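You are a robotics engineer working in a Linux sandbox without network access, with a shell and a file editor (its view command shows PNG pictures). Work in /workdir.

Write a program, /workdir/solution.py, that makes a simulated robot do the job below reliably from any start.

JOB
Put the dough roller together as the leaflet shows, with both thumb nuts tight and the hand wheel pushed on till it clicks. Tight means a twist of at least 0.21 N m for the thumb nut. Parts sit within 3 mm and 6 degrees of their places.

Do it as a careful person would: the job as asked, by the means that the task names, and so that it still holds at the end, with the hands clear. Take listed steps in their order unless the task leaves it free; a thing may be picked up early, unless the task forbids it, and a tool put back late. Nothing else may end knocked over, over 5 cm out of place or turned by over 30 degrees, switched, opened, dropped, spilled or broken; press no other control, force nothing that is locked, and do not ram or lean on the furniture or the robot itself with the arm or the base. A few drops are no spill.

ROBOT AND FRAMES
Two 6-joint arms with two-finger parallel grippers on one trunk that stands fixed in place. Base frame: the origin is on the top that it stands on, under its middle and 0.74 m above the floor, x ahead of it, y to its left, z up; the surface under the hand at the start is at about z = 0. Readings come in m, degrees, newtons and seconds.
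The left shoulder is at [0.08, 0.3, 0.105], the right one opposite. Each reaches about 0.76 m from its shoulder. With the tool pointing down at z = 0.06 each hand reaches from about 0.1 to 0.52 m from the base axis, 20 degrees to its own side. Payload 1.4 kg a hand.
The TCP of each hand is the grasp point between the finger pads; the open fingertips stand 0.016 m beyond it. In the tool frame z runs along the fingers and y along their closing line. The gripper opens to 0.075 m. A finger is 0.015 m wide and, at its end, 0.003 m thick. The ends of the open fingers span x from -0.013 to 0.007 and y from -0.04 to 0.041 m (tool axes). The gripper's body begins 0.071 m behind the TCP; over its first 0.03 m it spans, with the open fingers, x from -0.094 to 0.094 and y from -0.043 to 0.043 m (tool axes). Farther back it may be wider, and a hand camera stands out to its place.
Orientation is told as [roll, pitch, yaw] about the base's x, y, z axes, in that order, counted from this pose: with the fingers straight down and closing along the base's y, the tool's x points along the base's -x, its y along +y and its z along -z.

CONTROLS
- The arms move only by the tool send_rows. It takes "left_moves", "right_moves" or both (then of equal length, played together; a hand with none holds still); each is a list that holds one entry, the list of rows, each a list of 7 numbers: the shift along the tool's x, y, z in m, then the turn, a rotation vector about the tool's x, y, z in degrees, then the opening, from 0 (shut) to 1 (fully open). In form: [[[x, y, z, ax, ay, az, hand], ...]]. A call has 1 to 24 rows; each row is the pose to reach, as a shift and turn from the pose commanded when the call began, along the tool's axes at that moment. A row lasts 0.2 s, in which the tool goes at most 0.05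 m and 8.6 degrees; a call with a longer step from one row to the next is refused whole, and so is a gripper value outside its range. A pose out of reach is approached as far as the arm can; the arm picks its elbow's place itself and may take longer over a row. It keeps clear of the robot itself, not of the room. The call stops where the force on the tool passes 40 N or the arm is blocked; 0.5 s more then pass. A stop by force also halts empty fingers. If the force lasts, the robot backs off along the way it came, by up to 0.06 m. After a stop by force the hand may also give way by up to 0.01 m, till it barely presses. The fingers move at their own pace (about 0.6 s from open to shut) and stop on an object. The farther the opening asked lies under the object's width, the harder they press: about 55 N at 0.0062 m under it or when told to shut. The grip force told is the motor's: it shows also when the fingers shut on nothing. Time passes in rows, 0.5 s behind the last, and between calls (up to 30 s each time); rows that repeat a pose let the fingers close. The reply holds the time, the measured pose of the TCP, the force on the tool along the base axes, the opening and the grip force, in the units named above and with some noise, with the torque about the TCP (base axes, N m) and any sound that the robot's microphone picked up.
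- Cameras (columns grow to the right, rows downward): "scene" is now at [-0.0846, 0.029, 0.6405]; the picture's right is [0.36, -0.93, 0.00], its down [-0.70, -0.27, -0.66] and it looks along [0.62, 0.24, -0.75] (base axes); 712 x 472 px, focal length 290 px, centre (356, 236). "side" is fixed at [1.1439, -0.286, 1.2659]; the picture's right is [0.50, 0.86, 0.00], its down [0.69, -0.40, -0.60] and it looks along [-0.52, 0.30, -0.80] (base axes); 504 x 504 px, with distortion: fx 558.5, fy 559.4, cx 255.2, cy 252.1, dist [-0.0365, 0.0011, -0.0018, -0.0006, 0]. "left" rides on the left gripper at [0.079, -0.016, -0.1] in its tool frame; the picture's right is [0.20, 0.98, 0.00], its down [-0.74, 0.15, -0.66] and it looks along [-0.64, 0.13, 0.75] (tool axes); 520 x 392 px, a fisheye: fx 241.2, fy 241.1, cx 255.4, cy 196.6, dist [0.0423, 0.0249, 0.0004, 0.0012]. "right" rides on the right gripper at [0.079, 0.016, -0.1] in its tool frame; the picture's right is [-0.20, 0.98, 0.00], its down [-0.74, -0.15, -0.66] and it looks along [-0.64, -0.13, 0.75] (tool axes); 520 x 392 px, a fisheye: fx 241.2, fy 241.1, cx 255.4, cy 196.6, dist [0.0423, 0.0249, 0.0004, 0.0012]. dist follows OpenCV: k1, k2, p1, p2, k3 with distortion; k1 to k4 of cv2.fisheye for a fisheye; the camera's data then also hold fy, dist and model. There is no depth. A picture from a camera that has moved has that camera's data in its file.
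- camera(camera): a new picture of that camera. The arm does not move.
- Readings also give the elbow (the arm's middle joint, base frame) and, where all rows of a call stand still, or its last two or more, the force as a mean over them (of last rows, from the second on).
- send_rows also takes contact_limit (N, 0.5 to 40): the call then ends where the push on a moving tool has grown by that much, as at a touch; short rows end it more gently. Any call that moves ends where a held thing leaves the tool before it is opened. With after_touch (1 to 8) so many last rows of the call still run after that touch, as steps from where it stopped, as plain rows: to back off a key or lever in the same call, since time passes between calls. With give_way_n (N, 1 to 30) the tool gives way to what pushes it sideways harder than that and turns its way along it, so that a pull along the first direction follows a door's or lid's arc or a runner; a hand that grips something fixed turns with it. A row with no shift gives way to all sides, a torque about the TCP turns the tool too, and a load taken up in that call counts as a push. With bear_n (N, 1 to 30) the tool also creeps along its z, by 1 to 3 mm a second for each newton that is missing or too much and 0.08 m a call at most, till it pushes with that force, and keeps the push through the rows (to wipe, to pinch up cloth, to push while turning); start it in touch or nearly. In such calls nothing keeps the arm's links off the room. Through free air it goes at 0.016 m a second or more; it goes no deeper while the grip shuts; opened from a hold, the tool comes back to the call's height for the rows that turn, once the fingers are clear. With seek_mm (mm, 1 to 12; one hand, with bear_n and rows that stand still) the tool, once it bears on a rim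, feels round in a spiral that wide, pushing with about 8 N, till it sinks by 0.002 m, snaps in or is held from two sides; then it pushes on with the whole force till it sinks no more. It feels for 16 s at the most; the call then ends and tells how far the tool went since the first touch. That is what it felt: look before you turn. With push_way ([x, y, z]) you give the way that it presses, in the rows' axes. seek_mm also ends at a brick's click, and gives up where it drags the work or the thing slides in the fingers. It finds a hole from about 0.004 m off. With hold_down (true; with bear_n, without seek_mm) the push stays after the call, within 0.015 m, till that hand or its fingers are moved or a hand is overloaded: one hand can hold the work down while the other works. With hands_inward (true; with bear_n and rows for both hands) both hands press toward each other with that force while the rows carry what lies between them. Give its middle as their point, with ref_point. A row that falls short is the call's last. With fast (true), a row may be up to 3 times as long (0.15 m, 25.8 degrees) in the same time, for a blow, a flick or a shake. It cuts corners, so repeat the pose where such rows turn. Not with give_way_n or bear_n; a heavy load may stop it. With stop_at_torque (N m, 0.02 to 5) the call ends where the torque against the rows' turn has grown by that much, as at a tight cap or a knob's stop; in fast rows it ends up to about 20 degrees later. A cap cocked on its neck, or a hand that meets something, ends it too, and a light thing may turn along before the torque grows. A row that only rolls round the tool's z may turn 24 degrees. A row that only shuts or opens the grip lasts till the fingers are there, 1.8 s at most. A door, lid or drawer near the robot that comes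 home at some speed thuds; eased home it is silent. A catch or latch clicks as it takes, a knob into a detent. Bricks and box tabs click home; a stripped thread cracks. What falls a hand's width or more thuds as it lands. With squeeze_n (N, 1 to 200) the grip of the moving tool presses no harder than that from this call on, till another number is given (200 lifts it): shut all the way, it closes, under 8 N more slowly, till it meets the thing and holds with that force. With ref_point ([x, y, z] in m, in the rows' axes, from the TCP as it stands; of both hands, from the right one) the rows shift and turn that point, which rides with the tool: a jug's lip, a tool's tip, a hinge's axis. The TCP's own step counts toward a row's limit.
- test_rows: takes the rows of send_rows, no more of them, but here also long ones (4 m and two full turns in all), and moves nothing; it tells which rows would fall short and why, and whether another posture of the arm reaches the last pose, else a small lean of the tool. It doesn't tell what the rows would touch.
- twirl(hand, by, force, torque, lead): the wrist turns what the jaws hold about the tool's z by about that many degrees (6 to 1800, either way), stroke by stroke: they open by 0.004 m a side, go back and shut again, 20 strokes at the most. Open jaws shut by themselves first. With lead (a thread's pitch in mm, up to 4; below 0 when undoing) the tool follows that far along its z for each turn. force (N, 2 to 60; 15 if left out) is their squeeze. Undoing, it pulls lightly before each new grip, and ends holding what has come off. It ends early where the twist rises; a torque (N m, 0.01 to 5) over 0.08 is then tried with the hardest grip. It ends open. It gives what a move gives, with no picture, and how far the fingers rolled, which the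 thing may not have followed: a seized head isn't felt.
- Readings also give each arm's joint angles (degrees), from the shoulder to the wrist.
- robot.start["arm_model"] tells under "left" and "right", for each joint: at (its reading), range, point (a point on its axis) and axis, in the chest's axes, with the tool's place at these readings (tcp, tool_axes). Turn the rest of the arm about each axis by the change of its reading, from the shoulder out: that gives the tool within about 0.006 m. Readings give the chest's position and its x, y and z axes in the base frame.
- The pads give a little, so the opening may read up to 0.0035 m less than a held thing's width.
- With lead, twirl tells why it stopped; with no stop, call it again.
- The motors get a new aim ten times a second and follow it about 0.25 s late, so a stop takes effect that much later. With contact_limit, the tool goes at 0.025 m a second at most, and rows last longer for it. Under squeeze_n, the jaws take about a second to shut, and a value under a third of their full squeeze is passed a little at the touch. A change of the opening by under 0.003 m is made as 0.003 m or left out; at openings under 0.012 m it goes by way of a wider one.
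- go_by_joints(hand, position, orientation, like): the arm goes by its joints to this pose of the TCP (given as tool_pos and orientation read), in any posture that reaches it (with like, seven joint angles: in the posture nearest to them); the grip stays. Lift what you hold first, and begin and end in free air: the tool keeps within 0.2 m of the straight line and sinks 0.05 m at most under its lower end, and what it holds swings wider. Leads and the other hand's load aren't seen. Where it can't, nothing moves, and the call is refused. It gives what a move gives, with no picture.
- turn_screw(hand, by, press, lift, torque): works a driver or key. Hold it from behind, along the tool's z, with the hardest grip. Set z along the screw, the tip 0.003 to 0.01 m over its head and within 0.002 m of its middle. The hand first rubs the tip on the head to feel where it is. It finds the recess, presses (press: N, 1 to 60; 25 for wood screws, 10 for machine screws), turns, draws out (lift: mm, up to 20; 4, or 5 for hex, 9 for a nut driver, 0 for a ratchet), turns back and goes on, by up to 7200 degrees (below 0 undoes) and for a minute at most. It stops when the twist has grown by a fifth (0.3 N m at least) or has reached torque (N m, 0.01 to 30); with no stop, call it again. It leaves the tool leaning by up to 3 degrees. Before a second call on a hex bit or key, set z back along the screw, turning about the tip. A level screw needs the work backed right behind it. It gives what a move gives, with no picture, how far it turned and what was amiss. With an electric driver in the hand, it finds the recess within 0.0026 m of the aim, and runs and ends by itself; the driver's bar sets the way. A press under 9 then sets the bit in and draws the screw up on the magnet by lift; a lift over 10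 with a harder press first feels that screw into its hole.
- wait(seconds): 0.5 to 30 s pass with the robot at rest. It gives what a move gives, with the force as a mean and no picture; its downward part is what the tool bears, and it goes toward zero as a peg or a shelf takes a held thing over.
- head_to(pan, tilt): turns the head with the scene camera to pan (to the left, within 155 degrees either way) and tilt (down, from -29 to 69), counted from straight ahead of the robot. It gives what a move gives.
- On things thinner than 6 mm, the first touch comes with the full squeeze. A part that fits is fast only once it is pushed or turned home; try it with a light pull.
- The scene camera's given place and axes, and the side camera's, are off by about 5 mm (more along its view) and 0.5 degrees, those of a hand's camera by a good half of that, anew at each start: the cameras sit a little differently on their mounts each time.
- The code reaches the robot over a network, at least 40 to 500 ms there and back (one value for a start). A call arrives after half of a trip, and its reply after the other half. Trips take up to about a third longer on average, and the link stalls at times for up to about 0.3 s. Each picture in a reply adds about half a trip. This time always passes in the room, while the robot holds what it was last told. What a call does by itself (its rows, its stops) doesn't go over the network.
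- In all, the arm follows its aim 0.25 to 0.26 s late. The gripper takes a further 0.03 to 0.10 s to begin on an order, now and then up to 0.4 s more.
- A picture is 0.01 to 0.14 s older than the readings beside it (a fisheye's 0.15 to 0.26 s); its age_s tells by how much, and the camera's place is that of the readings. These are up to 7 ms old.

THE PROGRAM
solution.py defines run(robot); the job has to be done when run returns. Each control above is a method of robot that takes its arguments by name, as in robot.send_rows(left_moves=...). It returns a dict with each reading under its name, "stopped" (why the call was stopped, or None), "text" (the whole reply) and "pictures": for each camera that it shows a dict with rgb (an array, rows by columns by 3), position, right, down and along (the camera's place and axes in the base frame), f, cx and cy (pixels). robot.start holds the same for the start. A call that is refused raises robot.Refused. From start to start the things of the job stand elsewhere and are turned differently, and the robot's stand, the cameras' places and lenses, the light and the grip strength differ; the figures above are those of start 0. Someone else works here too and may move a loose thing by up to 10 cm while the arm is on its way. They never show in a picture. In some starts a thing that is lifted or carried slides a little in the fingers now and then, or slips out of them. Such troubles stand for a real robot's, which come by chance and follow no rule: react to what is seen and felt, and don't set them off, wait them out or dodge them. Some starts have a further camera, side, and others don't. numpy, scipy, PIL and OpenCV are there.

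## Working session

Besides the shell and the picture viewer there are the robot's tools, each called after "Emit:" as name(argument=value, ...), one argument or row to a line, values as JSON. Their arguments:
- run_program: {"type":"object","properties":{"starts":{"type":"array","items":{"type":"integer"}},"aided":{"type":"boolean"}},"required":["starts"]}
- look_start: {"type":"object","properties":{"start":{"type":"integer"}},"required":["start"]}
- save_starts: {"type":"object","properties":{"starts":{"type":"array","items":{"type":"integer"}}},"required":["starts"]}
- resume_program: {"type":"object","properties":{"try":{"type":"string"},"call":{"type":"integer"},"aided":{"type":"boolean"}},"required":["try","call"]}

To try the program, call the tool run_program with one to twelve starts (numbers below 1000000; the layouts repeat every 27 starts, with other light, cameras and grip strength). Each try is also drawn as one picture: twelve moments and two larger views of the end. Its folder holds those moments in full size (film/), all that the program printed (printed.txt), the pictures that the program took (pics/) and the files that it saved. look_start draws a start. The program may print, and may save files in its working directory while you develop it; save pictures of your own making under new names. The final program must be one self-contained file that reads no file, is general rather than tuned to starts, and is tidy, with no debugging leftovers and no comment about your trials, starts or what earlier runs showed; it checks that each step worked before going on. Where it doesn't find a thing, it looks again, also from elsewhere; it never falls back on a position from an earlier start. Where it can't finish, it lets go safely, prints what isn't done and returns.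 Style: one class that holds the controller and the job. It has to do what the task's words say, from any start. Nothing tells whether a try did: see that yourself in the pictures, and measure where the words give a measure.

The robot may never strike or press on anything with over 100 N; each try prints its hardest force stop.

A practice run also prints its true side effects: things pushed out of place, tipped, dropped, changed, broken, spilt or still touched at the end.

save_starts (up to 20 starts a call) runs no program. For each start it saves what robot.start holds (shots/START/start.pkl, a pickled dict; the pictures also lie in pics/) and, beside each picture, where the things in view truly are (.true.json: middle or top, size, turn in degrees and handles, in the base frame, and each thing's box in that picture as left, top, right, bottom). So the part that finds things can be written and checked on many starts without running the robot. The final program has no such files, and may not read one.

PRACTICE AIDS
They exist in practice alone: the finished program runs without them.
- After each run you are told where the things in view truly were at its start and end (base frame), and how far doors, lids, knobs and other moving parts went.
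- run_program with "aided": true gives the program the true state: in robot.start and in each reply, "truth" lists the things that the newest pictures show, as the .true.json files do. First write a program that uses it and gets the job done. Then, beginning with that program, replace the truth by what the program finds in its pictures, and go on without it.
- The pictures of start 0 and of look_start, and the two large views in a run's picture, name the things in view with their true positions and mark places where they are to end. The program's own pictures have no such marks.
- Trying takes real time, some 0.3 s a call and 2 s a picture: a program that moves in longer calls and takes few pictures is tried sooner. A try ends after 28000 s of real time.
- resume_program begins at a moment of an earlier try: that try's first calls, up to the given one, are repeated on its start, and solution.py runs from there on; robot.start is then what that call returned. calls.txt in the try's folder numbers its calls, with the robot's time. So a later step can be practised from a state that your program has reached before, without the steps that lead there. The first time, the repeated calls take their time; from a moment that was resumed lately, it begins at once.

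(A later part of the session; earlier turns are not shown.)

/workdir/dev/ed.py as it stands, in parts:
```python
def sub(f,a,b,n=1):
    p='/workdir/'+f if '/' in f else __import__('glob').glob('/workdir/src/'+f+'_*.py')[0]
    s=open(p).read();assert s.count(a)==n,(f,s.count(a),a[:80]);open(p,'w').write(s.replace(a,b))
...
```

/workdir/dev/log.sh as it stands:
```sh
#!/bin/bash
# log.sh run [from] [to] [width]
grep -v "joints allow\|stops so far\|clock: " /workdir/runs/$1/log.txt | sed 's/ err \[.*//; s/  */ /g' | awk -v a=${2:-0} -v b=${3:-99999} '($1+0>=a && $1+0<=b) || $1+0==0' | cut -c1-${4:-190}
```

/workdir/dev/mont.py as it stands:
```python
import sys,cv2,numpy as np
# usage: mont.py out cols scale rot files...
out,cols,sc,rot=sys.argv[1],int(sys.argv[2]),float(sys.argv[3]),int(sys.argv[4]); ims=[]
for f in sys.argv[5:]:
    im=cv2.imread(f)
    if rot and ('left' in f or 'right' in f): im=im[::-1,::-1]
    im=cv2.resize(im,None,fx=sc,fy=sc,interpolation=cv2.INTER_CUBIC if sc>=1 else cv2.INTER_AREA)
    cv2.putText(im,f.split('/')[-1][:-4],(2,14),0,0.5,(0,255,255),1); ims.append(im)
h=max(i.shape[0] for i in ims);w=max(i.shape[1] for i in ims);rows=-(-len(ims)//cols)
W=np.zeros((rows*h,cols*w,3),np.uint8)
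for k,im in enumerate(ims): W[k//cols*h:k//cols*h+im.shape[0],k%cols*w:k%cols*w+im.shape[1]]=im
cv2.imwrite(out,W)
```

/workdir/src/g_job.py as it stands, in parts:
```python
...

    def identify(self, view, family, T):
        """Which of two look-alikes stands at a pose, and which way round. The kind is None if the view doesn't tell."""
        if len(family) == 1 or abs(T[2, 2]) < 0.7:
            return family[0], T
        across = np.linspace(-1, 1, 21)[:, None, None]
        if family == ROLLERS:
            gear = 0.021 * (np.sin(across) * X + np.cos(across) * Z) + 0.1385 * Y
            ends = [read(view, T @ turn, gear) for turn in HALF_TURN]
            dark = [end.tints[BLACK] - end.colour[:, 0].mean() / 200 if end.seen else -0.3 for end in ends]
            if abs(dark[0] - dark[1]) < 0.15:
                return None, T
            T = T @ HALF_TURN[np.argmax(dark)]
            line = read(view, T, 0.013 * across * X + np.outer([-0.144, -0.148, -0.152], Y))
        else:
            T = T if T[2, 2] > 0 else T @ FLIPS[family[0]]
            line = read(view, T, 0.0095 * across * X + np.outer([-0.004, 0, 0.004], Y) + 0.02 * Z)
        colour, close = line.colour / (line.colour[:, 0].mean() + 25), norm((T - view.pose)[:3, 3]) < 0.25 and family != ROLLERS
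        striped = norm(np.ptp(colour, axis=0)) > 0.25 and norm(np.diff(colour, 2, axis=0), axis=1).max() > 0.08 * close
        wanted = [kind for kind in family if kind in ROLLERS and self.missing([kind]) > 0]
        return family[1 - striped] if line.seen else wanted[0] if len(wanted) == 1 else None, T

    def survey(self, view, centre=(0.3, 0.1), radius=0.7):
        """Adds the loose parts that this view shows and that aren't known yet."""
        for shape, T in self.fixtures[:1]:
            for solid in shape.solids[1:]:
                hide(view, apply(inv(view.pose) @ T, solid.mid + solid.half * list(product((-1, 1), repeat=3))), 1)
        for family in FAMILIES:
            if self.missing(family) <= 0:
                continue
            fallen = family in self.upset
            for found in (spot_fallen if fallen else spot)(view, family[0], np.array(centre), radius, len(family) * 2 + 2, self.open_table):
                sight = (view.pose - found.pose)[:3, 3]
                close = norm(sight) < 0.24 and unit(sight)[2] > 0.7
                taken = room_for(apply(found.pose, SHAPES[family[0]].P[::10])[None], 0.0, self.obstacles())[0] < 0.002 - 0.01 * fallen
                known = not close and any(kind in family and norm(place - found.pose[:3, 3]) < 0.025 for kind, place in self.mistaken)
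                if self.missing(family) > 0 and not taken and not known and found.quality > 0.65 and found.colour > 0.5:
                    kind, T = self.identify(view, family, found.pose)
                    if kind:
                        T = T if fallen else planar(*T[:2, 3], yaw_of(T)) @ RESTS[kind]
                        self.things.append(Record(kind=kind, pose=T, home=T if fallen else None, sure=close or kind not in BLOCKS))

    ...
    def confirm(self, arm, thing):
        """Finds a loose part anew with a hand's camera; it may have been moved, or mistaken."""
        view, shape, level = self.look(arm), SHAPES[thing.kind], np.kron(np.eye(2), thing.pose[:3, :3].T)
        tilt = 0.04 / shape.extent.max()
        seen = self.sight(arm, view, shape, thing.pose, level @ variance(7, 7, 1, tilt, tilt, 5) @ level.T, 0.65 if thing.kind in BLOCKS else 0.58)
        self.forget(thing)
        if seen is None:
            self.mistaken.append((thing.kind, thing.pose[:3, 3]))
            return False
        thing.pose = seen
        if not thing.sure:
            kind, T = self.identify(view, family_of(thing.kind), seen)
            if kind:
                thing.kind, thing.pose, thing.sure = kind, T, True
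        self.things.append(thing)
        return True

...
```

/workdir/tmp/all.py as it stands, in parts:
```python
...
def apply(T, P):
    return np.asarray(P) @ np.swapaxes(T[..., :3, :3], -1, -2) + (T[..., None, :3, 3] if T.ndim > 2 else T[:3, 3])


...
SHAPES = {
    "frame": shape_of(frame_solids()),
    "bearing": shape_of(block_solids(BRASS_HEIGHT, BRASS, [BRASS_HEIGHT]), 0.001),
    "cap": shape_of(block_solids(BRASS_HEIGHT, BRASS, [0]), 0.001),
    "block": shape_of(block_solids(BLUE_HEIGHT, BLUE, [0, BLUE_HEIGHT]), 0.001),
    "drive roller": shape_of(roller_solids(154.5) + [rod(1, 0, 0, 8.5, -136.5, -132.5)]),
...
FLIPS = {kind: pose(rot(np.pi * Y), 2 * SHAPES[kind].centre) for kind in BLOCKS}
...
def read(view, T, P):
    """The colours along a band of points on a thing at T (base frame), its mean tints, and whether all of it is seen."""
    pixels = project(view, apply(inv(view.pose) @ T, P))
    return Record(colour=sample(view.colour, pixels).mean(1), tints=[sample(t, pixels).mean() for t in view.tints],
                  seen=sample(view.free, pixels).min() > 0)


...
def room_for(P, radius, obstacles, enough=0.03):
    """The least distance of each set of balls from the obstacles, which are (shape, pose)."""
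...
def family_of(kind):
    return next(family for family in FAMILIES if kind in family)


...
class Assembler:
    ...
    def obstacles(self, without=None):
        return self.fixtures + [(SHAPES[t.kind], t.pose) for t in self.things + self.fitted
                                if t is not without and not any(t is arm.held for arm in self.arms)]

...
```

```bash
cd /workdir && cat src/f_control.py
```

```text
# ---------------------------------------------------------------- the controller and the job

PLAY = rad([0.5, 1.1, 1.0, 1.2, 1.1, 0.8])          # how far a joint's aim must lead before friction lets it go
SCATTER = rad([0.15, 0.2, 0.3, 0.15, 0.1, 0.1])     # how exactly a joint then stops
STIFFNESS = np.array([80.0, 80, 80, 10, 10, 10])    # N m per radian
STEADY = np.r_[rad([1.5, 1.2, 1.2, 3.5, 2, 2]), 0.006, 0.006]   # how far an arm's joints and its foot may be off
PASSING = np.r_[[0.0015] * 3, rad([0.35] * 3)]                  # and its tool on top of that, anew in each posture
LIFT, UNFOLD = np.array([0.0, -1, 0, 0, 0, 0]), np.array([0.0, 0, -1, 0, 0, 0])
TOUCH, GRIP_PLAY, NARROW, MARGIN, HOVER = 0.0015, 0.0035, 0.012, 0.025, 0.045
STROKE_STEP = 7.0                                   # degrees between the grasps round a nut
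TWIST, WRIST_DRAG = 0.45, 0.25                      # N m: what a nut is given, and what friction adds to the reading


class Assembler:
    def __init__(self, robot):
        self.robot = robot
        self.arms = [Record(name=name, side=side, held=None, failed=[], looked=[], opening=FULL_OPENING, lead=np.array([-PLAY, PLAY]),
                            error=np.zeros(14), doubt=np.diag(np.r_[STEADY, PASSING] ** 2), sighted=np.zeros(6))
                     for name, side in (("left", 1), ("right", -1))]
        self.things, self.fitted, self.fixtures, self.mistaken = [], [], [], []
        self.frame, self.built, self.places, self.upset = None, SHAPES["frame"], PLACES, set()
        self.snapped = self.blocked = False
        self.take(robot.start)

    # ------------------------------------------------------------ where the arms are
    # A posture holds the joints as the motors read them. `error` is what the cameras show them to be off by.

    def take(self, reply):
        self.reply = reply
        self.snapped |= "snap" in reply.get("text", "")
        for arm in self.arms:
            R = Rotation.from_euler("xyz", reply[arm.name + "_orientation"], degrees=True).as_matrix() @ DOWN
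            arm.q, arm.width = inverse(arm.side, pose(R, reply[arm.name + "_tool_pos"])), reply[arm.name + "_width"]

    def tool(self, arm, q=None):
        T = forward(arm.side, (arm.q if q is None else q) + arm.error[:6])[0]
        return shift([*arm.error[6:8], 0]) @ T @ twist(arm.error[8:])

    def posture(self, arm, T):
        return inverse(arm.side, shift([*-arm.error[6:8], 0]) @ T @ twist(-arm.error[8:])) - arm.error[:6]

    def motion(self, arm, point, q=None):
        """How each joint moves and turns a point that rides with the tool."""
        return jacobian(arm.side, (arm.q if q is None else q) + arm.error[:6], point - [*arm.error[6:8], 0])

    def balls(self, arm, q, width):
        T, points, axes = forward(arm.side, q + arm.error[:6])
        hand = hand_balls(arm.side, width)
        P = apply(T @ twist(arm.error[8:]), hand[..., :3])
        hand = np.concatenate([P, 0 * P[..., :1] + hand[..., 3:]], -1)
        return np.concatenate([hand, link_balls(points, axes)], -2) + [*arm.error[6:8], 0, 0]

    def obstacles(self, without=None):
        return self.fixtures + [(SHAPES[t.kind], t.pose) for t in self.things + self.fitted
                                if t is not without and not any(t is arm.held for arm in self.arms)]

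    def room(self, arm, q, width, without=None, floor=-0.006):
        """For each posture, how far the arm and what it holds stay from everything else."""
        balls, hand = self.balls(arm, q, width), hand_balls(arm.side, width)
        T, points, axes = forward(arm.side, q)
        rooms = [((points[..., 4, :] - points[..., 0, :]) * np.cross(axes[..., 1, :], Z)).sum(-1) - 0.06,
                 room_at_bases(apply(T, hand[..., :3]), hand[..., 3])]
        if arm.held and arm.held is not without:
            P, links = SHAPES[arm.held.kind].P, link_balls(points, axes)[..., :10, None, :]
            P = apply(self.tool(arm, q) @ arm.held.grip, P[::len(P) // 250 + 1])
            rooms += [room_at_bases(P, -0.02), (norm(P[..., None, ::3, :] - links[..., :3], axis=-1) - links[..., 3]).min((-1, -2))]
            balls = np.concatenate([balls, np.concatenate([P, 0 * P[..., :1]], -1)], -2)
        rooms.append(room_for(balls[..., :3], balls[..., 3], self.obstacles(without)))
        return np.minimum(np.min(rooms, 0), (balls[..., 2] - balls[..., 3]).min(-1) - floor)

    # ------------------------------------------------------------ moving

    def bend(self, arm, q, force, point):
        """How far the aim must lie beyond a posture for this force at a point."""
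        return np.asarray(force) @ self.motion(arm, point, q)[:3] / STIFFNESS

    def sag(self, arm, q):
        if not arm.held:
            return 0 * q
        return self.bend(arm, q, 9.8 * HANDLING[arm.held.kind].mass * Z, (self.tool(arm, q) @ arm.held.grip)[:3, 3])

    def rest(self, arm, q):
        """The aim at which no joint wants to leave a posture."""
        return q + arm.lead.mean(0) + self.sag(arm, q)

    def anchor(self, arm):
        """Sets the aim anew where the arm stands, or just above if that is refused, since rows count from the aim."""
        for lift in np.arange(0, 0.2, 0.02):
            arm.aim = np.clip(self.rest(arm, arm.q) + lift * (LIFT + UNFOLD), LOW + 0.01, HIGH - 0.01)
            T = forward(arm.side, arm.aim)[0]
            with suppress(self.robot.Refused):
                return self.take(self.robot.go_by_joints(
                    hand=arm.name, position=T[:3, 3].tolist(), like=list(self.reply[arm.name + "_joint angles"]),
                    orientation=Rotation.from_matrix(T[:3, :3] @ DOWN).as_euler("xyz", degrees=True).tolist()))
        raise RuntimeError(f"the {arm.name} arm is stuck")

    def play(self, arm, aims, pace=1.0, **options):
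        """Leads the arm's aim through these joint angles. False if something stopped it."""
        rows = [arm.aim]
        for aim in np.clip(aims, LOW + 0.002, HIGH - 0.002):
            T = forward(arm.side, np.linspace(rows[-1], aim, 9))[0]
            steps = gap(T[:-1], T[1:])
            count = 8 * max(norm(steps[:, :3], axis=1).max() / 0.047, norm(steps[:, 3:], axis=1).max() / rad(8.2),
                            np.abs(aim - rows[-1]).max() / rad(80)) / pace
            rows += list(np.linspace(rows[-1], aim, int(count) + 2)[1:])
        for first in range(1, len(rows), 24):
            part = np.array(rows[first - 1:first + 24])
            T = forward(arm.side, part)[0]
            steps = gap(np.eye(4), inv(T[0]) @ T[1:])
            moves = np.column_stack([steps[:, :3], np.degrees(steps[:, 3:]), [arm.opening / FULL_OPENING] * len(steps)])
            self.take(self.robot.send_rows(**{arm.name + "_moves": [moves.tolist()]}, **options))
            arm.aim, self.blocked = part[-1], bool(self.reply["stopped"])
            stopped = self.blocked or "out of reach" in self.reply["text"]
            for each in self.arms if stopped else ():
                self.anchor(each)
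            self.mind_grip(arm)
            if stopped:
                return False
        return True

    def mind_grip(self, arm):
        """Breaks off what is being done if the fingers no longer have their part."""
        if arm.held and arm.width < arm.held.width - GRIP_PLAY:
            arm.held.pose = self.tool(arm) @ arm.held.grip
            self.lose(arm.held)
            arm.held = None
            raise InterruptedError("a part was lost")

    def follow(self, arm, path, pace=1.0, pause=0, relax=True, free=True):
        """Goes through postures, leading each joint by its play, and relaxes at the end."""
        aims, last, way = [], arm.q, np.zeros(6)
        for q in path:
            before, way = way, np.where(np.abs(q - last) > rad(0.03), np.sign(q - last), 0)
            lead = arm.lead.mean(0) + way * (arm.lead[1] - arm.lead[0]) / 2
            if (way != before).any() and (pause or not aims):
                aims.append(last + lead + self.sag(arm, last))
            aims += [q + lead + self.sag(arm, q)] * (1 + pause)
            last, run = q, np.abs(q - last)
        aims += [aims[-1]] * (3 - pause) + [self.rest(arm, last)] * relax
        arrived = self.play(arm, aims, pace)
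        if arrived and free:
            miss = np.clip(last - arm.q, -0.025, 0.025) * (run > rad(0.6)) * (0.2 if run.max() < rad(25) else 0.07)
            arm.lead = np.clip(arm.lead + miss * [1 + (way < 0), 1 + (way > 0)], [-2.6 * PLAY, 0.1 * PLAY], [-0.1 * PLAY, 2.6 * PLAY])
        return arrived

    def glide(self, arm, T, pace=0.5, **options):
        """Takes the tool straight to a pose."""
        start = self.tool(arm)
        path = self.posture(arm, between(start, T, int(norm(T[:3, 3] - start[:3, 3]) / 0.02) + 1))
        return self.follow(arm, path, pace, **options)

    def trim(self, arm, T, point, tolerance, tries=3):
        """Brings the tool to a pose with as few joints as will do. `point` (tool frame) is what has to be right.

        Friction allows no small steps, so a joint takes a run-up for them. True if the tool had to be moved."""
        scale = 1 / np.sqrt(np.diag(tolerance))
        for done in range(tries):
            here = self.tool(arm) @ shift(point)
            miss = gap(here, T @ shift(point)) * scale
            J, options = self.motion(arm, here[:3, 3]) * scale[:, None], []
            for used in np.array(list(product((False, True), repeat=6))):
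                change = np.zeros(6)
                change[used] = np.linalg.solve(J[:, used].T @ J[:, used] + 400 * np.eye(used.sum()), J[:, used].T @ miss)
                change = np.clip(arm.q + change, LOW + 0.02, HIGH - 0.02) * used - arm.q * used
                options.append((norm(miss - J @ change) ** 2 + norm(J * SCATTER * used) ** 2 + 0.5 * used.any(), change))
            change = min(options, key=lambda option: option[0])[1]
            if np.abs(miss).max() < 1 or not change.any():
                return done > 0
            run_up = -np.sign(change) * rad(0.8) * (np.abs(change) < rad(0.7))
            if not self.follow(arm, [arm.q + run_up] * int(run_up.any()) + [arm.q + change], pause=1):
                break
        return True

    def route(self, arm, goal):
        """Postures that lead to the goal clear of everything: straight, over the top, or by a detour."""
        start, random, floors = arm.q, np.random.default_rng(0), np.array([[0], [0.04]])
        ends = self.room(arm, np.array([start, goal]), arm.opening, floor=floors)
        ups = [(q, LIFT if q[1] > 0.15 or q[2] < 1.1 else UNFOLD) for q in (start, goal)]

        def shortfall(path):
            q = np.vstack([np.linspace(a, b, int(np.abs(b - a).max() / 0.025) + 2) for a, b in zip([start] + path, path)])
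            P = self.tool(arm, q)[:, :3, 3]
            gone = np.r_[0, np.cumsum(norm(np.diff(P, axis=0), axis=1))]
            need = np.minimum(MARGIN, np.minimum(ends[:, :1] + 0.15 * gone, ends[:, 1:] + 0.15 * (gone[-1] - gone)) - 0.002)
            return (need - self.room(arm, q, arm.opening, floor=floors)).max()

        def routes():
            yield [goal]
            for lifts in sorted(product(range(5), repeat=2), key=sum)[1:]:
                yield [q + rad(10) * lift * up for (q, up), lift in zip(ups, lifts) if lift] + [goal]
            for lift, tuck in product((0.05, 0.3), ([-40, 115, 85], [-65, 110, 85])):
                first, second = (np.r_[q[0], rad(tuck), q[4:]] for q in (start, goal))
                yield [start + lift * LIFT, first, second, goal + lift * LIFT, goal]
            for _ in range(150):
                via = [q + random.uniform(5, 35) * rad(up + random.normal(size=6) * [0.3, 0.2, 0.5, 0.7, 0.5, 0.7]) for q, up in ups]
                yield [np.clip(q, LOW + 0.05, HIGH - 0.05) for q in via] + [goal]

        best = (np.inf, None)
        for count, path in enumerate(routes()):
            best = min(best, (shortfall(path), path), key=lambda option: option[0])
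            if best[0] <= (0.003 if count > 28 else 0):
                break
        return best[1]

    def travel(self, arm, goal):
        """Goes to a posture, with the other arm out of the way. False if it doesn't get there."""
        other = self.arms[arm is self.arms[0]]
        if other.q[0] * other.side < 1.2 or self.tool(other)[2, 3] < 0.18:
            self.follow(other, self.route(other, rad([100 * other.side, 20, 62, 80, 0, 0])), pause=1)
        for _ in range(2):
            if np.abs(arm.q - goal).max() > 0.06:
                self.follow(arm, self.route(arm, np.clip(goal, LOW, HIGH)), pause=1)
                if self.blocked:
                    return False
        return np.abs(arm.q - goal).max() < 0.15

    def parked(self, arm, heading=75):
        return rad([heading * arm.side, -15, 95, 82, 0, 0])

    def set_fingers(self, arm, opening):
        arm.opening = min(opening, FULL_OPENING)
        self.play(arm, [arm.aim] * 2)

    def relax(self, arm):
        self.play(arm, [self.rest(arm, arm.q)])

    def rise(self, arm, height, way=Z):
        """Moves the tool straight up, or as nearly so as the joints allow."""
        if not self.glide(arm, shift(height * way) @ self.tool(arm)):
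            self.follow(arm, [arm.q + LIFT * height / 0.4], 0.5)

    # ------------------------------------------------------------ looking

    def look(self, arm):
        return self.hand_view(arm, self.robot.camera(camera=arm.name)["pictures"][arm.name])

    def hand_view(self, arm, picture):
        view = view_of(picture)
        hide_hand(view, arm.side, arm.width, arm.mount)
        view.pose, view.tints = self.tool(arm) @ arm.mount, tints_of(view)
        return view

    def look_round(self, pan, tilt):
        self.take(self.robot.head_to(pan=pan, tilt=tilt))
        return self.robot.camera(camera="scene")["pictures"]["scene"]

    def scene_view(self, picture):
        view = view_of(picture)
        for arm in self.arms:
            hide_balls(view, self.balls(arm, arm.q, arm.width))
        view.tints = tints_of(view)
        return view

    def screens(self, arm, view, without):
        """What may hide a thing in this view, in the camera's frame."""
        eye = inv(view.pose)
        screens = [(shape, eye @ T) for shape, T in self.obstacles() if T is not without and shape is not SHAPES["leaflet"]]
        return screens + ([(SHAPES[arm.held.kind], inv(arm.mount) @ arm.held.grip)] if arm and arm.held else [])

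    def sight(self, arm, view, shape, T, doubt, enough):
        """Fits a thing that stands at about T, and learns from it how far the arm's readings are off."""
        keep = np.r_[[1] * 8, [np.exp(-4 * norm(arm.q - arm.sighted) ** 2)] * 6]
        arm.doubt = np.outer(keep, keep) * arm.doubt + np.diag((1.1 - keep ** 2) * np.r_[0.03 * STEADY, PASSING] ** 2)
        arm.error, arm.sighted = keep * arm.error, arm.q
        view.pose = self.tool(arm) @ arm.mount
        steady = np.kron(np.eye(2), T[:3, :3].T) @ np.column_stack([self.motion(arm, T[:3, 3]), np.eye(6)[:, :2]])
        H = -np.hstack([steady, adjoint(inv(T) @ self.tool(arm))])
        expected, spread = inv(view.pose) @ T, H @ arm.doubt @ H.T + doubt
        found = seek(view, shape, expected, spread, self.screens(arm, view, T))
        if found.quality < enough or found.support < 25:
            return None
        gain = arm.doubt @ H.T @ np.linalg.inv(spread)
        arm.error = arm.error + gain @ gap(np.eye(4), inv(expected) @ found.pose)
        arm.doubt = arm.doubt - gain @ (spread - np.linalg.inv(found.information + np.linalg.inv(spread))) @ gain.T
        view.pose = self.tool(arm) @ arm.mount
        return view.pose @ found.pose

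    def sight_frame(self, arm, view):
        self.sight(arm, view, self.built, self.frame, variance(0.05, 0.05, 0.05, 0.01, 0.01, 0.01), 0.55)

    def sight_held(self, arm, view):
        """Finds how the held part sits in the fingers."""
        close = Record(**vars(view) | {"free": view.whole, "sees": lambda P: past_fingers(apply(arm.mount, P), arm.mount[:3, 3], arm.width)})
        others, carry = [(other, inv(view.pose) @ T) for other, T in self.obstacles()], adjoint(inv(arm.held.grip))
        found = seek(close, SHAPES[arm.held.kind], inv(arm.mount) @ arm.held.grip, carry @ variance(2.5, 1, 2.5, 1.5, 4, 1.5) @ carry.T, others)
        if found.quality > 0.53:
            arm.held.grip = arm.mount @ found.pose

    def outlook(self, arm, tools, point, thing):
        """How steeply the hand's camera looks down on a point from each tool pose: a sine, or -1 if something is in between."""
        rays = (tools @ arm.mount)[:, :3, 3] - point
        clear = past_fingers(apply(inv(tools), point[None])[:, 0], arm.mount[:3, 3], FULL_OPENING)
        for shape, T in self.obstacles(thing):
            clear &= ray_hits(shape, apply(inv(T), point), rays @ T[:3, :3]).min(1) > 1
        return np.where(clear, unit(rays)[:, 2], -1)

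    def look_at(self, thing):
        """Takes a hand to where its camera has a good view of a thing's place. Gives that arm."""
        point = apply(thing.pose, SHAPES[thing.kind].centre) + 0.015 * Z
        tools, merits = shift(point) @ VANTAGES, []
        for arm in self.arms:
            far = norm((tools @ arm.mount)[:, :3, 3] - point, axis=1)
            outlook = 5 * self.outlook(arm, tools, point, thing) - 15 * far - 3 * likeness(tools, arm.looked)
            few = np.argsort(-outlook - self.ease(arm, tools))[:300]
            merit = outlook[few] + self.merit(arm, tools[few], FULL_OPENING, None, -0.012)
            merits.append((merit.max(), arm, tools[few[merit.argmax()]]))
        merit, arm, tool = max(merits, key=lambda way: way[0])
        if np.isfinite(merit):
            arm.opening = FULL_OPENING
            self.travel(arm, self.posture(arm, tool))
            arm.looked.append(tool)
        return arm
```

```bash
cd /workdir && cat dev/ed.py; dev/log.sh 032_start73 860 960 | cut -c1-220 | head -90
```

```text
def sub(f,a,b,n=1):
    p='/workdir/'+f if '/' in f else __import__('glob').glob('/workdir/src/'+f+'_*.py')[0]
    s=open(p).read();assert s.count(a)==n,(f,s.count(a),a[:80]);open(p,'w').write(s.replace(a,b))
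def method(f,name,new):
    import re
    p=__import__('glob').glob('/workdir/src/'+f+'_*.py')[0];s=open(p).read()
    m=re.search(r'^    def %s\(.*?(?=^    def |^    # ---|^def |\Z)'%name,s,re.S|re.M);assert m,name
    tail=m[0][len(m[0].rstrip('\n')):]
    open(p,'w').write(s[:m.start()]+(new.strip('\n')+tail if new.strip() else '')+s[m.end():])
 0 sight left frame q 0.81 n 973 [ 0.29 -0.15 0.25 -0.01 0.01 -0.03]
 860 held q 0.91 n 193 [-0.21 -0.06 0.37 -0.06 0.07 -0.05]
 860 sight left built q 0.87 n 484 [ 0. 0.01 -0. -0. -0. -0. ]
 860 wiggle from [-10.21 -12.85 6.59 -2.02 0.8 -1.87] F [-1. -2. -2.] w 16.6
 863 held q 0.81 n 162 [-2.26 -2.6 3.26 1.14 -3.99 -1.47]
 863 sight left built q 0.68 n 495 [-0.01 -0.02 0.01 0. 0. -0. ]
 865 held q 0.94 n 137 [-0.94 -0.31 1.47 0.39 -1.07 0.48]
 865 sight left built q 0.74 n 655 [ 0.01 0. -0. -0. 0. 0. ]
 865 let_down True at [-1.78 -1.1 -1.32 -0.7 1.19 -2.17] F [ 0. 0. -3.] w 16.6
 865 let_go
 869 put True
 870 sight left built q 0.77 n 438 [ 0. 0. -0. -0. 0. 0.]
 870 inspect wheel q [0.91 0.22 0.13 0.32] n 143 [-1.18 -0.59 -0.91 0.07 0.99 -0.42]
 870 check True
 870 PUSH wheel [ 0. -156. 70.]
 870 route left 2 to [100. 20. 62. 80. 0. 0.]
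 872 route right 5 to [ 38. -29. 168. -31. 20. 26.]
 876 sight right built q 0.63 n 445 [-0. 0.01 -0. 0. -0. -0. ]
 878 trim True [-1.72 -3.01 -2.11 -0.09 0.23 0.11] -> [ 0.17 -2.42 0.48 0.18 -0.43 -0.4 ]
 879 sight right built q 0.65 n 473 [ 0.01 -0. 0. 0. 0. -0. ]
 881 trim True [-1.92 -0.69 -3.41 -0.46 -0.03 0.49] -> [ 1.46 -0.05 0.55 0.48 -0.36 -0.25]
 884 press [5.53 5.78 0. ] moved [ 1.09 -0.82 0.5 -0.02 -0.11 -0.4 ] False
 886 press [8.29 8.67 0. ] moved [ 1.68 -0.9 -0.21 -0. -0. -0.3 ] False
 888 press [11.06 11.56 0. ] moved [ 0.4 -0.5 0.3 -0.01 -0.1 -0.1 ] False
 890 press [13.82 14.46 0. ] moved [0.21 0.02 0.1 0.07 0. 0.08] False
 892 press [16.59 17.35 0. ] moved [-0.35 0.14 2.3 0.23 -0.23 0.01] False
 894 press [19.35 20.24 0. ] moved [ 0.14 0.57 1.19 0.25 -0.11 0.21] False
 896 press [22.11 23.13 0. ] moved [-0.09 -0.08 0.3 0.07 -0. 0.08] False
 897 STOPPED send_rows stopped in row 19 (right hand): the arm was blocked (hand on something outside); the commanded pose is now the measured one
 900 press [24.88 26.02 0. ] moved [-0.22 -1.07 0.62 -0.21 -0.09 -0.33] False
 901 PUSH wheel [ 0. -156. 70.]
 901 route right 1 to [ 43. -31. 172. -34. 5. 58.]
 903 sight right built q 0.64 n 739 [-0. -0. -0. 0. 0. -0.]
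 904 trim False [-1.35 1.32 -0.08 0.04 0.07 0.27] -> [-1.35 1.32 -0.08 0.04 0.07 0.27]
 905 sight right built q 0.64 n 738 [-0. 0. -0. -0. 0. -0.]
 907 trim True [-2.95 0.92 -0.42 -0.61 -0.4 0.71] -> [ 0.3 -0.59 -0.23 -0.37 -0.06 -0.82]
 910 press [5.53 5.78 0. ] moved [ 1.21 -2.24 -1.56 -0.4 0.19 -0.72] False
 912 press [8.29 8.67 0. ] moved [ 1.72 -0.7 2.3 0.3 -0.2 -0.62] False
 914 press [11.06 11.56 0. ] moved [ 3.34 -0.93 2.98 0.45 -0.62 -0.52] False
 916 press [13.82 14.46 0. ] moved [-0.89 0.5 0.11 -0. -0. 0.1 ] False
 918 press [16.59 17.35 0. ] moved [ 0.99 -0.51 0.1 -0. -0. -0.2 ] False
 920 press [19.35 20.24 0. ] moved [-0. -0.21 -0.1 -0. -0.01 -0.1 ] False
 922 press [22.11 23.13 0. ] moved [-0.9 0.87 -0.09 -0.06 -0.1 0.01] False
 924 press [24.88 26.02 0. ] moved [ 1.68 -1.59 -0.01 0.06 0.1 -0.2 ] False
 925 PUSH wheel [ 0. -156. 70.]
 925 route right 5 to [ 60. -31. 172. -34. -0. -56.]
 929 sight right built q 0.63 n 613 [-0.01 -0. -0. -0. 0. 0. ]
 932 trim True [-1.01 -0.44 -2.38 -0.33 0.1 -0.07] -> [ 1. 0.07 0.95 0.3 -0.61 -0.63]
 933 sight right built q 0.63 n 729 [ 0.01 -0. 0. 0. 0. 0. ]
 936 trim True [-1.07 0.52 -1.58 -0.3 0.16 0.11] -> [ 0.84 -0.88 -1.41 -0.32 -0.14 -0.59]
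 939 press [5.53 5.78 0. ] moved [ 0.6 -1.08 1.21 0.13 0.01 -0.26] False
 941 press [8.29 8.67 0. ] moved [-0.87 1.22 0.19 0.06 -0.06 0.25] False
 943 press [11.06 11.56 0. ] moved [0.02 0.17 1.15 0.27 0.05 0.19] False
 944 TEXT send_rows heard: snap
 945 press [13.82 14.46 0. ] moved [-0.62 2.28 2. 0.87 0.05 0.3 ] True
 946 route right 5 to [-100. 20. 62. 80. 0. 0.]
 949 route left 1 to [ 75. -15. 95. 82. 0. 0.]
 950 route right 1 to [-75. -15. 95. 82. 0. 0.]
 951 END fitted 14 clock 2365.7 real 4647
```

```bash
cd /workdir && cat src/e_hand.py
```

```text
# ---------------------------------------------------------------- the hand's bulk, and ways to hold things

def hand_balls(side, width):
    """Rows of place (tool frame) and radius that fill the hand."""
    rows = [(x, y, -85.5, 14.5) for x, y in product(np.linspace(-80, -7, 6), np.linspace(-29, 29, 5))]
    for t in np.linspace(0, 1, 9):
        rows += [(-89 + 91 * t, y, -76, 5) for y in (-38, 38)] + [(x, -38 + 76 * t, -76, 5) for x in (-89, 2)]
    rows += [(-44, 0, z, 30) for z in (-120, -145)] + [(89, -18 * side, -112, 20)] + [(x, 0, -135, 14) for x in (0, 30, 60)]
    fingers = []
    for z, r in ((13.5, 2), (9, 2), (4.5, 2.2), (0, 2.4), (-6, 3), (-13, 3.8), (-22, 5.5), (-33, 8), (-46, 11), (-60, 12)):
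        far = np.interp(-z, [-15.3, 2, 33, 58], [-6, -23, -58, -94])
        fingers += [(x, s * r, z, r) for x in np.linspace(7 - r, far + r, 6) for s in (-1, 1)]
    opening = np.vstack([np.zeros((len(rows), 4)), np.sign(fingers) * [0, 0.5, 0, 0]])
    return np.array(rows + fingers) / 1e3 + np.multiply.outer(width, opening)


def link_balls(points, axes):
    """Balls along the upper arm, the forearm, the wrist and the motor that stands out from it."""
    balls, points = [], points + 0.078 * axes[..., 4:5, :] * (np.arange(6) == 5)[:, None]
    for first, radius, count in ((1, 0.045, 7), (2, 0.04, 8), (3, 0.04, 3), (4, 0.036, 3)):
        share = np.linspace(0, 1, count)[:, None]
        P = points[..., first, None, :] * (1 - share) + points[..., first + 1, None, :] * share
        balls.append(np.concatenate([P, 0 * P[..., :1] + radius], -1))
    return np.concatenate(balls, -2)


def room_for(P, radius, obstacles, enough=0.03):
    """The least distance of each set of balls from the obstacles, which are (shape, pose)."""
    radius, flat = np.broadcast_to(radius, P.shape[:-1]).ravel(), P.reshape(-1, 3).T.copy()
    room = np.full(len(radius), enough)
    for shape, T in obstacles:
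        middle, half = apply(T, shape.centre), np.abs(T[:3, :3]) @ shape.extent + enough
        near = np.flatnonzero(flat[2] - radius < middle[2] + half[2])
        for k in (0, 1):
            near = near[np.abs(flat[k, near] - middle[k]) - radius[near] < half[k]]
        if len(near):
            room[near] = np.minimum(room[near], distance(shape, apply(inv(T), flat[:, near].T)) - radius[near])
    return room.reshape(P.shape[:-1]).min(-1)


def room_at_bases(P, radius):
    """The least distance of each set of balls from the space that the robot keeps free round its arms' feet."""
    P = np.abs(np.stack([P[..., 0], np.abs(P[..., 1]), P[..., 2]], -1) - arm_base(1))
    foot, column = (norm(np.maximum(P - core, 0), axis=-1) for core in ([0.017, 0.091, 0.039], [0, 0, 0.13]))
    return (np.minimum(foot - 0.036, column - 0.07) - radius).min(-1)


TIP = np.array([0.001, 0, 0.012])


def holds(points, headings, leans, best_lean=None, tilts=(0,), tip=TIP):
    """Tool poses in a part's frame with the fingertips at these points (mm), and how awkward each is."""
    rows = np.array([(*p, h, lean, t) for p, h, lean, t in product(points, headings, leans, tilts)])
    R = Rotation.from_euler("ZXY", rows[:, [3, 5, 4]] * [1, 1, -1], degrees=True).as_matrix() @ DOWN
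    slant = 0 if best_lean is None else rows[:, 4] - best_lean
    return pose(R, rows[:, :3] / 1e3 - R @ tip), (slant / 50) ** 2 + (rows[:, 5] / 40) ** 2 + (rows[:, 1] / 45) ** 2


def handling(grasps, width, entry, turns, above=None, fall=0, loose=0, span=0, way=Z, mass=0.0, turn_cost=0.0,
             skews=(0,), tilts=(0,), tolerance=(0.6, 0.6, 2.5, 2, 2, 1.5), vague=1.6):
    """How a kind of part is held (`width`) and where it begins to engage (`entry`, along `way` from its seat).

    `turns` are the ways round in which it may go in, `fall` is how far it may slide home by itself, and `loose`
    how far from home it then stays. It engages `span` to either side of its middle. In a tight place the fingers
    may come askew or tilted, since they right the part as they close. `vague` is how far its sighted place may be off."""
    return Record(grasps=grasps[0], cost=grasps[1], width=(width + np.zeros(len(grasps[0]))) / 1e3, entry=entry / 1e3, above=(above or entry + 28) / 1e3,
                  fall=fall / 1e3, loose=loose / 1e3, ends=np.outer([-span, span], Y) / 1e3, way=way, mass=mass, turns=turns,
                  turn_cost=turn_cost + np.zeros(len(turns)), skews=list(product(skews, tilts)), tolerance=variance(*tolerance), vague=vague / 1e3)


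def or_else(usual, spare):
    return np.concatenate([usual[0], spare[0]]), np.r_[usual[1], spare[1] + 4]


def block_holds(height, leans, best_lean=10):
    """Grasps across a block's width, or else along one of its flanges; and their widths."""
    grasps = or_else(holds([(0, 0, height)], (0, 180), leans, best_lean),
                     holds([(0, -9, height), (0, 9, height)], (90, 270), leans, best_lean))
    return grasps, np.abs(grasps[0][:, :2, 1]) @ [40.8, 25.4]


LEANS, HALF_TURN = range(-45, 51, 5), turned(Z, [0, 180])
NUT_RIM = (0, 0, 12)
LOWER_AXIS = SLOT_FLOOR + BRASS_HEIGHT
UPPER_AXIS = LOWER_AXIS + BLUE_HEIGHT - 0.2
BLOCK = dict(turns=HALF_TURN, skews=(0, 15, -15, 30, -30), tilts=(0, 10, -10, 20, -20))
ROLLER = dict(grasps=holds([(0, 0, 0)], (-90, 90), LEANS, -15, range(-30, 31, 10), 0 * TIP), width=44, entry=9, span=CHEEK,
              mass=0.68, turns=turned(Y, range(-40, 41, 10)), turn_cost=(np.arange(-40, 41, 10) / 35) ** 2,
              tolerance=(0.8, 0.8, 2.5, 0.7, 6, 0.5))
HANDLING = {
    "bearing": handling(*block_holds(11, LEANS), entry=POST_TOP - SLOT_FLOOR, fall=45, mass=0.13, **BLOCK),
    "block": handling(*block_holds(30, LEANS), entry=POST_TOP - LOWER_AXIS, fall=20, mass=0.04, **BLOCK),
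    "cap": handling(*block_holds(16, LEANS), entry=POST_TOP - UPPER_AXIS, fall=15, mass=0.13, **BLOCK),
    "drive roller": handling(above=POST_TOP - LOWER_AXIS + 20, **ROLLER),
    "upper roller": handling(above=POST_TOP - UPPER_AXIS + 25, **ROLLER),
    "bridge": handling(holds([(0, y, 13) for y in (0, 25, -25, 55, -55)], (-90, 90), LEANS, -15), 22, STUD_TOP - POST_TOP,
                       (turned(Y, [0, -4, -8])[:, None] @ HALF_TURN).reshape(-1, 4, 4), fall=6, span=CHEEK, mass=0.27,
                       turn_cost=np.repeat([0, 1.5, 4], 2), skews=(0, 15, -15, 30, -30), tolerance=(0.4, 0.4, 2, 0.7, 2, 0.2)),
    "nut": handling(holds([NUT_RIM], range(0, 360, 20), range(0, 57, 4), 20), 31, STUD_TOP - NUT_SEAT,
                    turned(Z, range(0, 360, 20)), loose=7.5, tilts=(0, 15, -15), vague=3.6),
    "plate": handling(holds([(0, y, 7) for y in (0, 20, -20, 45, -45, 70, -70)], (-90, 90), LEANS, -15), 55,
                      REST_PIN_TOP - REST_TOP, (turned(Y, [0, 5, -2.5, -5])[:, None] @ HALF_TURN).reshape(-1, 4, 4), above=29, fall=9,
                      span=PLATE_Y, mass=0.08, turn_cost=np.repeat([0, 0.3, 0.1, 0.3], 2), skews=(0, 8, -8, 15, -15), tolerance=(0.5, 0.5, 2, 1, 2, 0.3)),
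    "wheel": handling(or_else(holds([(-29, 0, 5)], (0,), range(10, 61, 5), 25), holds([(0, -26, 29)], (-90, 90), LEANS, 0, (0, 20, -20))),
                      16, 18, turned(Y, range(-40, 41, 10)), way=-Y, mass=0.19),
}

PLACES, HEADINGS = np.array(list(product(np.arange(0.12, 0.5, 0.04), np.arange(-0.3, 0.7, 0.04), [0]))), turned(Z, np.arange(16) * 22.5)
VANTAGES = holds([(x, y, z) for x, y in ((0, 0), (-50, 0), (0, 50), (0, -50), (50, 0)) for z in (55, 85, 120)],
                 range(0, 360, 30), (-20, 0, 20, 40), 0, (0, 25, -25, 45, -45))[0]

# Ways to hold a block that has to be tipped over: from all round.
TIPPING = {kind: handling(*block_holds(1e3 * SHAPES[kind].centre[2], range(-180, 180, 9), None), 0, [], skews=(0, 15, -15)) for kind in BLOCKS}

# Ways to hold the bridge by its end, to swing it round on the table.
BRIDGE_END = np.concatenate([holds([(x, CHEEK, 6)], [heading], range(0, 46, 5))[0] for x, heading in ((-27, 0), (27, 180))])

# Look-alikes are sought together, and large things first.
ROLLERS, BUSHES = ("drive roller", "upper roller"), ("bearing", "cap")
STANDS = {"drive roller": "cradle", "upper roller": "cradle", "wheel": "stand"}
FAMILIES = [ROLLERS, ("wheel",), ("plate",), ("bridge",), ("block",), BUSHES, ("nut",)]


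def lie_of(thing):
    """The way of resting on the table that is nearest to how a thing lies."""
    if thing.kind not in BLOCKS:
        return LIES[thing.kind][0]
    return max(*LIES[thing.kind], FLIPS[thing.kind], key=lambda lie: lie[2, :3] @ thing.pose[2, :3])


def family_of(kind):
    return next(family for family in FAMILIES if kind in family)


# The leaflet's steps: a kind of part, and its seats in the frame.
STEPS = [(kind, [shift(np.array(seat) / 1e3) for seat in seats]) for kind, seats in (
    ("bearing", [(0, s * CHEEK, SLOT_FLOOR) for s in (1, -1)]),
    ("drive roller", [(0, 0, LOWER_AXIS)]),
    ("block", [(0, s * CHEEK, LOWER_AXIS) for s in (1, -1)]),
    ("upper roller", [(0, 0, UPPER_AXIS)]),
    ("cap", [(0, s * CHEEK, UPPER_AXIS) for s in (1, -1)]),
    ("bridge", [(0, 0, POST_TOP)]),
    ("nut", [(STUD, s * CHEEK, NUT_SEAT) for s in (1, -1)]),
    ("plate", [(s * PLATE_X, 0, REST_TOP) for s in (1, -1)]),
    ("wheel", [(0, -147, LOWER_AXIS)]))]
```

```bash
cd /workdir && ls runs/032_start73/o08[7-9]* runs/032_start73/o09* && python3 dev/mont.py tmp/m.png 3 1 0 runs/032_start73/o0879* runs/032_start73/o0905* runs/032_start73/o0933* && grep -n "^ *8[89][0-9]\|^ *9[0-4][0-9]" runs/032_start73/calls.txt | head -5
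```

```text
runs/032_start73/o0870.jpg
runs/032_start73/o0876.jpg
runs/032_start73/o0879.jpg
runs/032_start73/o0903.jpg
runs/032_start73/o0905.jpg
runs/032_start73/o0929.jpg
runs/032_start73/o0933.jpg
880:880 2169.8 s send_rows
881:881 2172.4 s send_rows
882:882 2175.8 s send_rows
883:883 2177.9 s send_rows
884:884 2179.5 s send_rows
```

View /workdir/tmp/m.png

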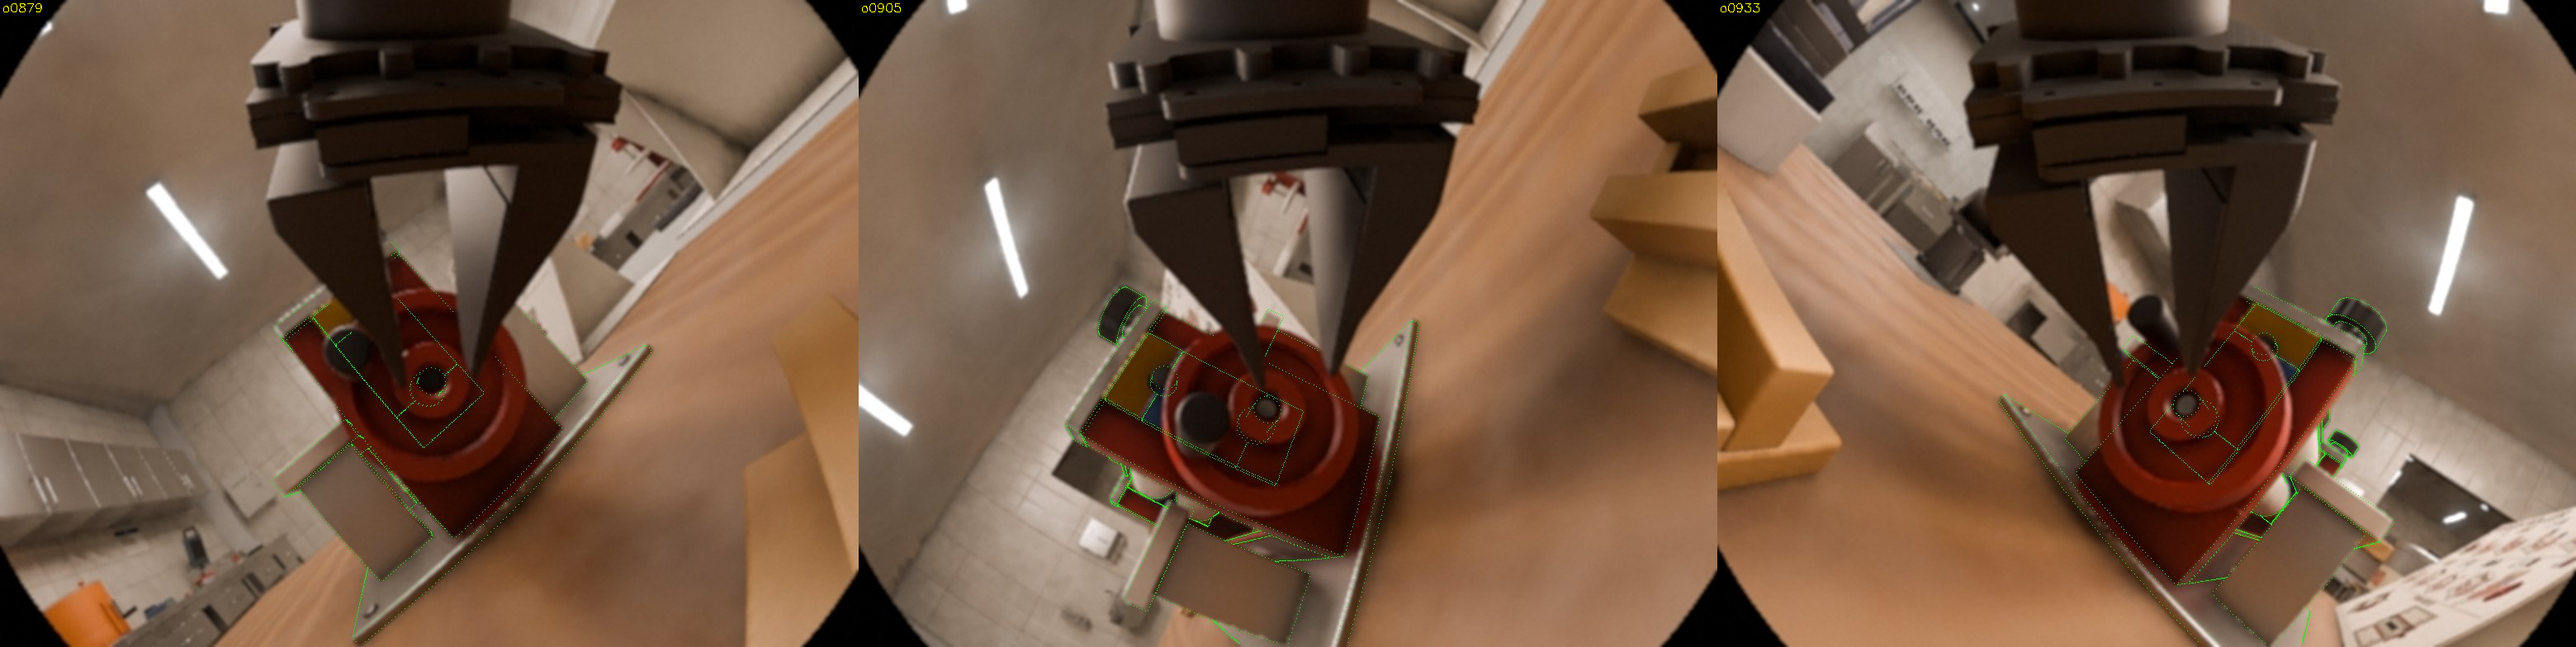

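```bash
cd /workdir && for r in runs/031_start* runs/032_start*; do echo -n "$r: "; grep -c " press " $r/log.txt | tr '\n' ' '; grep " press " $r/log.txt | tail -1 | cut -c1-100; done
cat > tmp/e1.py <<'E'
exec(open('dev/ed.py').read())
sub('g','''    def identify(self, view, family, T):
        """Which of two look-alikes stands at a pose, and which way round. The kind is None if the view doesn't tell."""
        if len(family) == 1 or abs(T[2, 2]) < 0.7:
            return family[0], T
        across = np.linspace(-1, 1, 21)[:, None, None]
''','''    def identify(self, view, kind, T):
        """Whether this kind or its look-alike stands at a pose, and which way round. The kind is None if the view doesn't tell."""
        family, across = family_of(kind), np.linspace(-1, 1, 21)[:, None, None]
        if len(family) == 1 or abs(T[2, 2]) < 0.7:
            return kind, T
''')
sub('g','T = T if T[2, 2] > 0 else T @ FLIPS[family[0]]','T = T if T[2, 2] > 0 else T @ FLIPS[kind]')
sub('g','self.identify(view, family, found.pose)','self.identify(view, family[0], found.pose)')
sub('g','self.identify(view, family_of(thing.kind), seen)','self.identify(view, thing.kind, seen)')
sub('g','''            fallen = family in self.upset
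''','''            fallen, shape = family in self.upset, SHAPES[family[0]]
            P = shape.centre[None] if fallen else shape.P[::10]
''')
sub('g','''taken = room_for(apply(found.pose, SHAPES[family[0]].P[::10])[None], 0.0, self.obstacles())[0] < 0.002 - 0.01 * fallen''','''taken = room_for(apply(found.pose, P), 0.0, self.obstacles()) < 0.002''')
E
python3 tmp/e1.py; sed -n '/^def distance/,/^def /p' src/b_shape.py; grep -n "identify" -r dev/*.py tmp/u15.py
```

```text
runs/031_start30: 0 runs/031_start32: 4 1003     press [-4.31 19.53  0.  ] moved [-0.39  1.2   0.38 -0.01 -0.    0.  ] True
runs/031_start33: 4  818     press [ 1.58 19.94  0.  ] moved [-0.01  1.3   0.39  0.08 -0.11 -0.05] True
runs/031_start36: 4  791     press [-1.88 19.91  0.  ] moved [-0.29  1.01  0.21  0.09  0.01  0.05] True
runs/031_start37: 4  942     press [-1.11 19.97  0.  ] moved [ 0.    1.2   0.71  0.01 -0.1  -0.  ] True
runs/031_start38: 5  723     press [-4.65 23.54  0.  ] moved [-0.46  1.12  0.76  0.1  -0.19 -0.05] True
runs/031_start39: 25  130       TEXT send_rows hardest press of base, trunk or arm so far: 32 N
runs/031_start42: 4  734     press [ 1.4  19.95  0.  ] moved [ 0.1   0.8   0.5   0.08 -0.11 -0.05] True
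runs/031_start43: 4  981     press [ 2.27 19.87  0.  ] moved [ 0.21  1.    0.28 -0.02 -0.1   0.  ] True
runs/031_start44: 4  844     press [ 2.85 19.8   0.  ] moved [ 0.26  1.13  0.58  0.1  -0.21  0.07] True
runs/031_start45: 5  790     press [ 0.55 23.99  0.  ] moved [-0.47  1.1   0.47  0.07 -0.11 -0.05] True
runs/031_start53: 14  854     press [ 6.62 27.21  0.  ] moved [ 0.01  1.18  0.14  0.02 -0.21  0.06] True
runs/032_start54: 4  747     press [-1.11 19.97  0.  ] moved [-0.49  1.5   0.45  0.08 -0.2  -0.14] True
runs/032_start55: 5  784     press [ 0.57 23.99  0.  ] moved [ 0.    0.9   0.66  0.06 -0.21 -0.04] True
runs/032_start56: 0 runs/032_start57: 4  792     press [-1.98 19.9   0.  ] moved [-0.32  1.38  0.48  0.   -0.1  -0.1 ] True
runs/032_start58: 5  705     press [-1.92 23.92  0.  ] moved [-0.08  1.03  0.35  0.07 -0.1  -0.15] True
runs/032_start59: 4  723     press [-4.31 19.53  0.  ] moved [-0.3   0.89  0.27 -0.01 -0.01 -0.1 ] True
runs/032_start61: 4  780     press [ 2.39 19.86  0.  ] moved [ 0.09  1.1   0.28 -0.02 -0.1   0.  ] True
runs/032_start62: 4  824     press [ 2.43 19.85  0.  ] moved [ 0.19  1.3   0.82 -0.01 -0.1  -0.1 ] True
runs/032_start66: 4  875     press [-3.37 19.71  0.  ] moved [ 0.33  1.22  0.02  0.17 -0.18 -0.19] True
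runs/032_start67: 5  813     press [ 4.95 23.48  0.  ] moved [ 0.2   1.2   0.49  0.06 -0.12 -0.15] True
runs/032_start68: 4  705     press [-2.66 19.82  0.  ] moved [-0.23  1.39  0.21  0.1  -0.09 -0.05] True
runs/032_start73: 20  945     press [13.82 14.46  0.  ] moved [-0.62  2.28  2.    0.87  0.05  0.3 ] True
def distance(shape, P):
    d = np.min([clearance(s, P) for s in shape.solids], 0)
    for s in shape.cuts:
        d = np.maximum(d, -clearance(s, P))
    return d


def edge_samples(solid, step):
```

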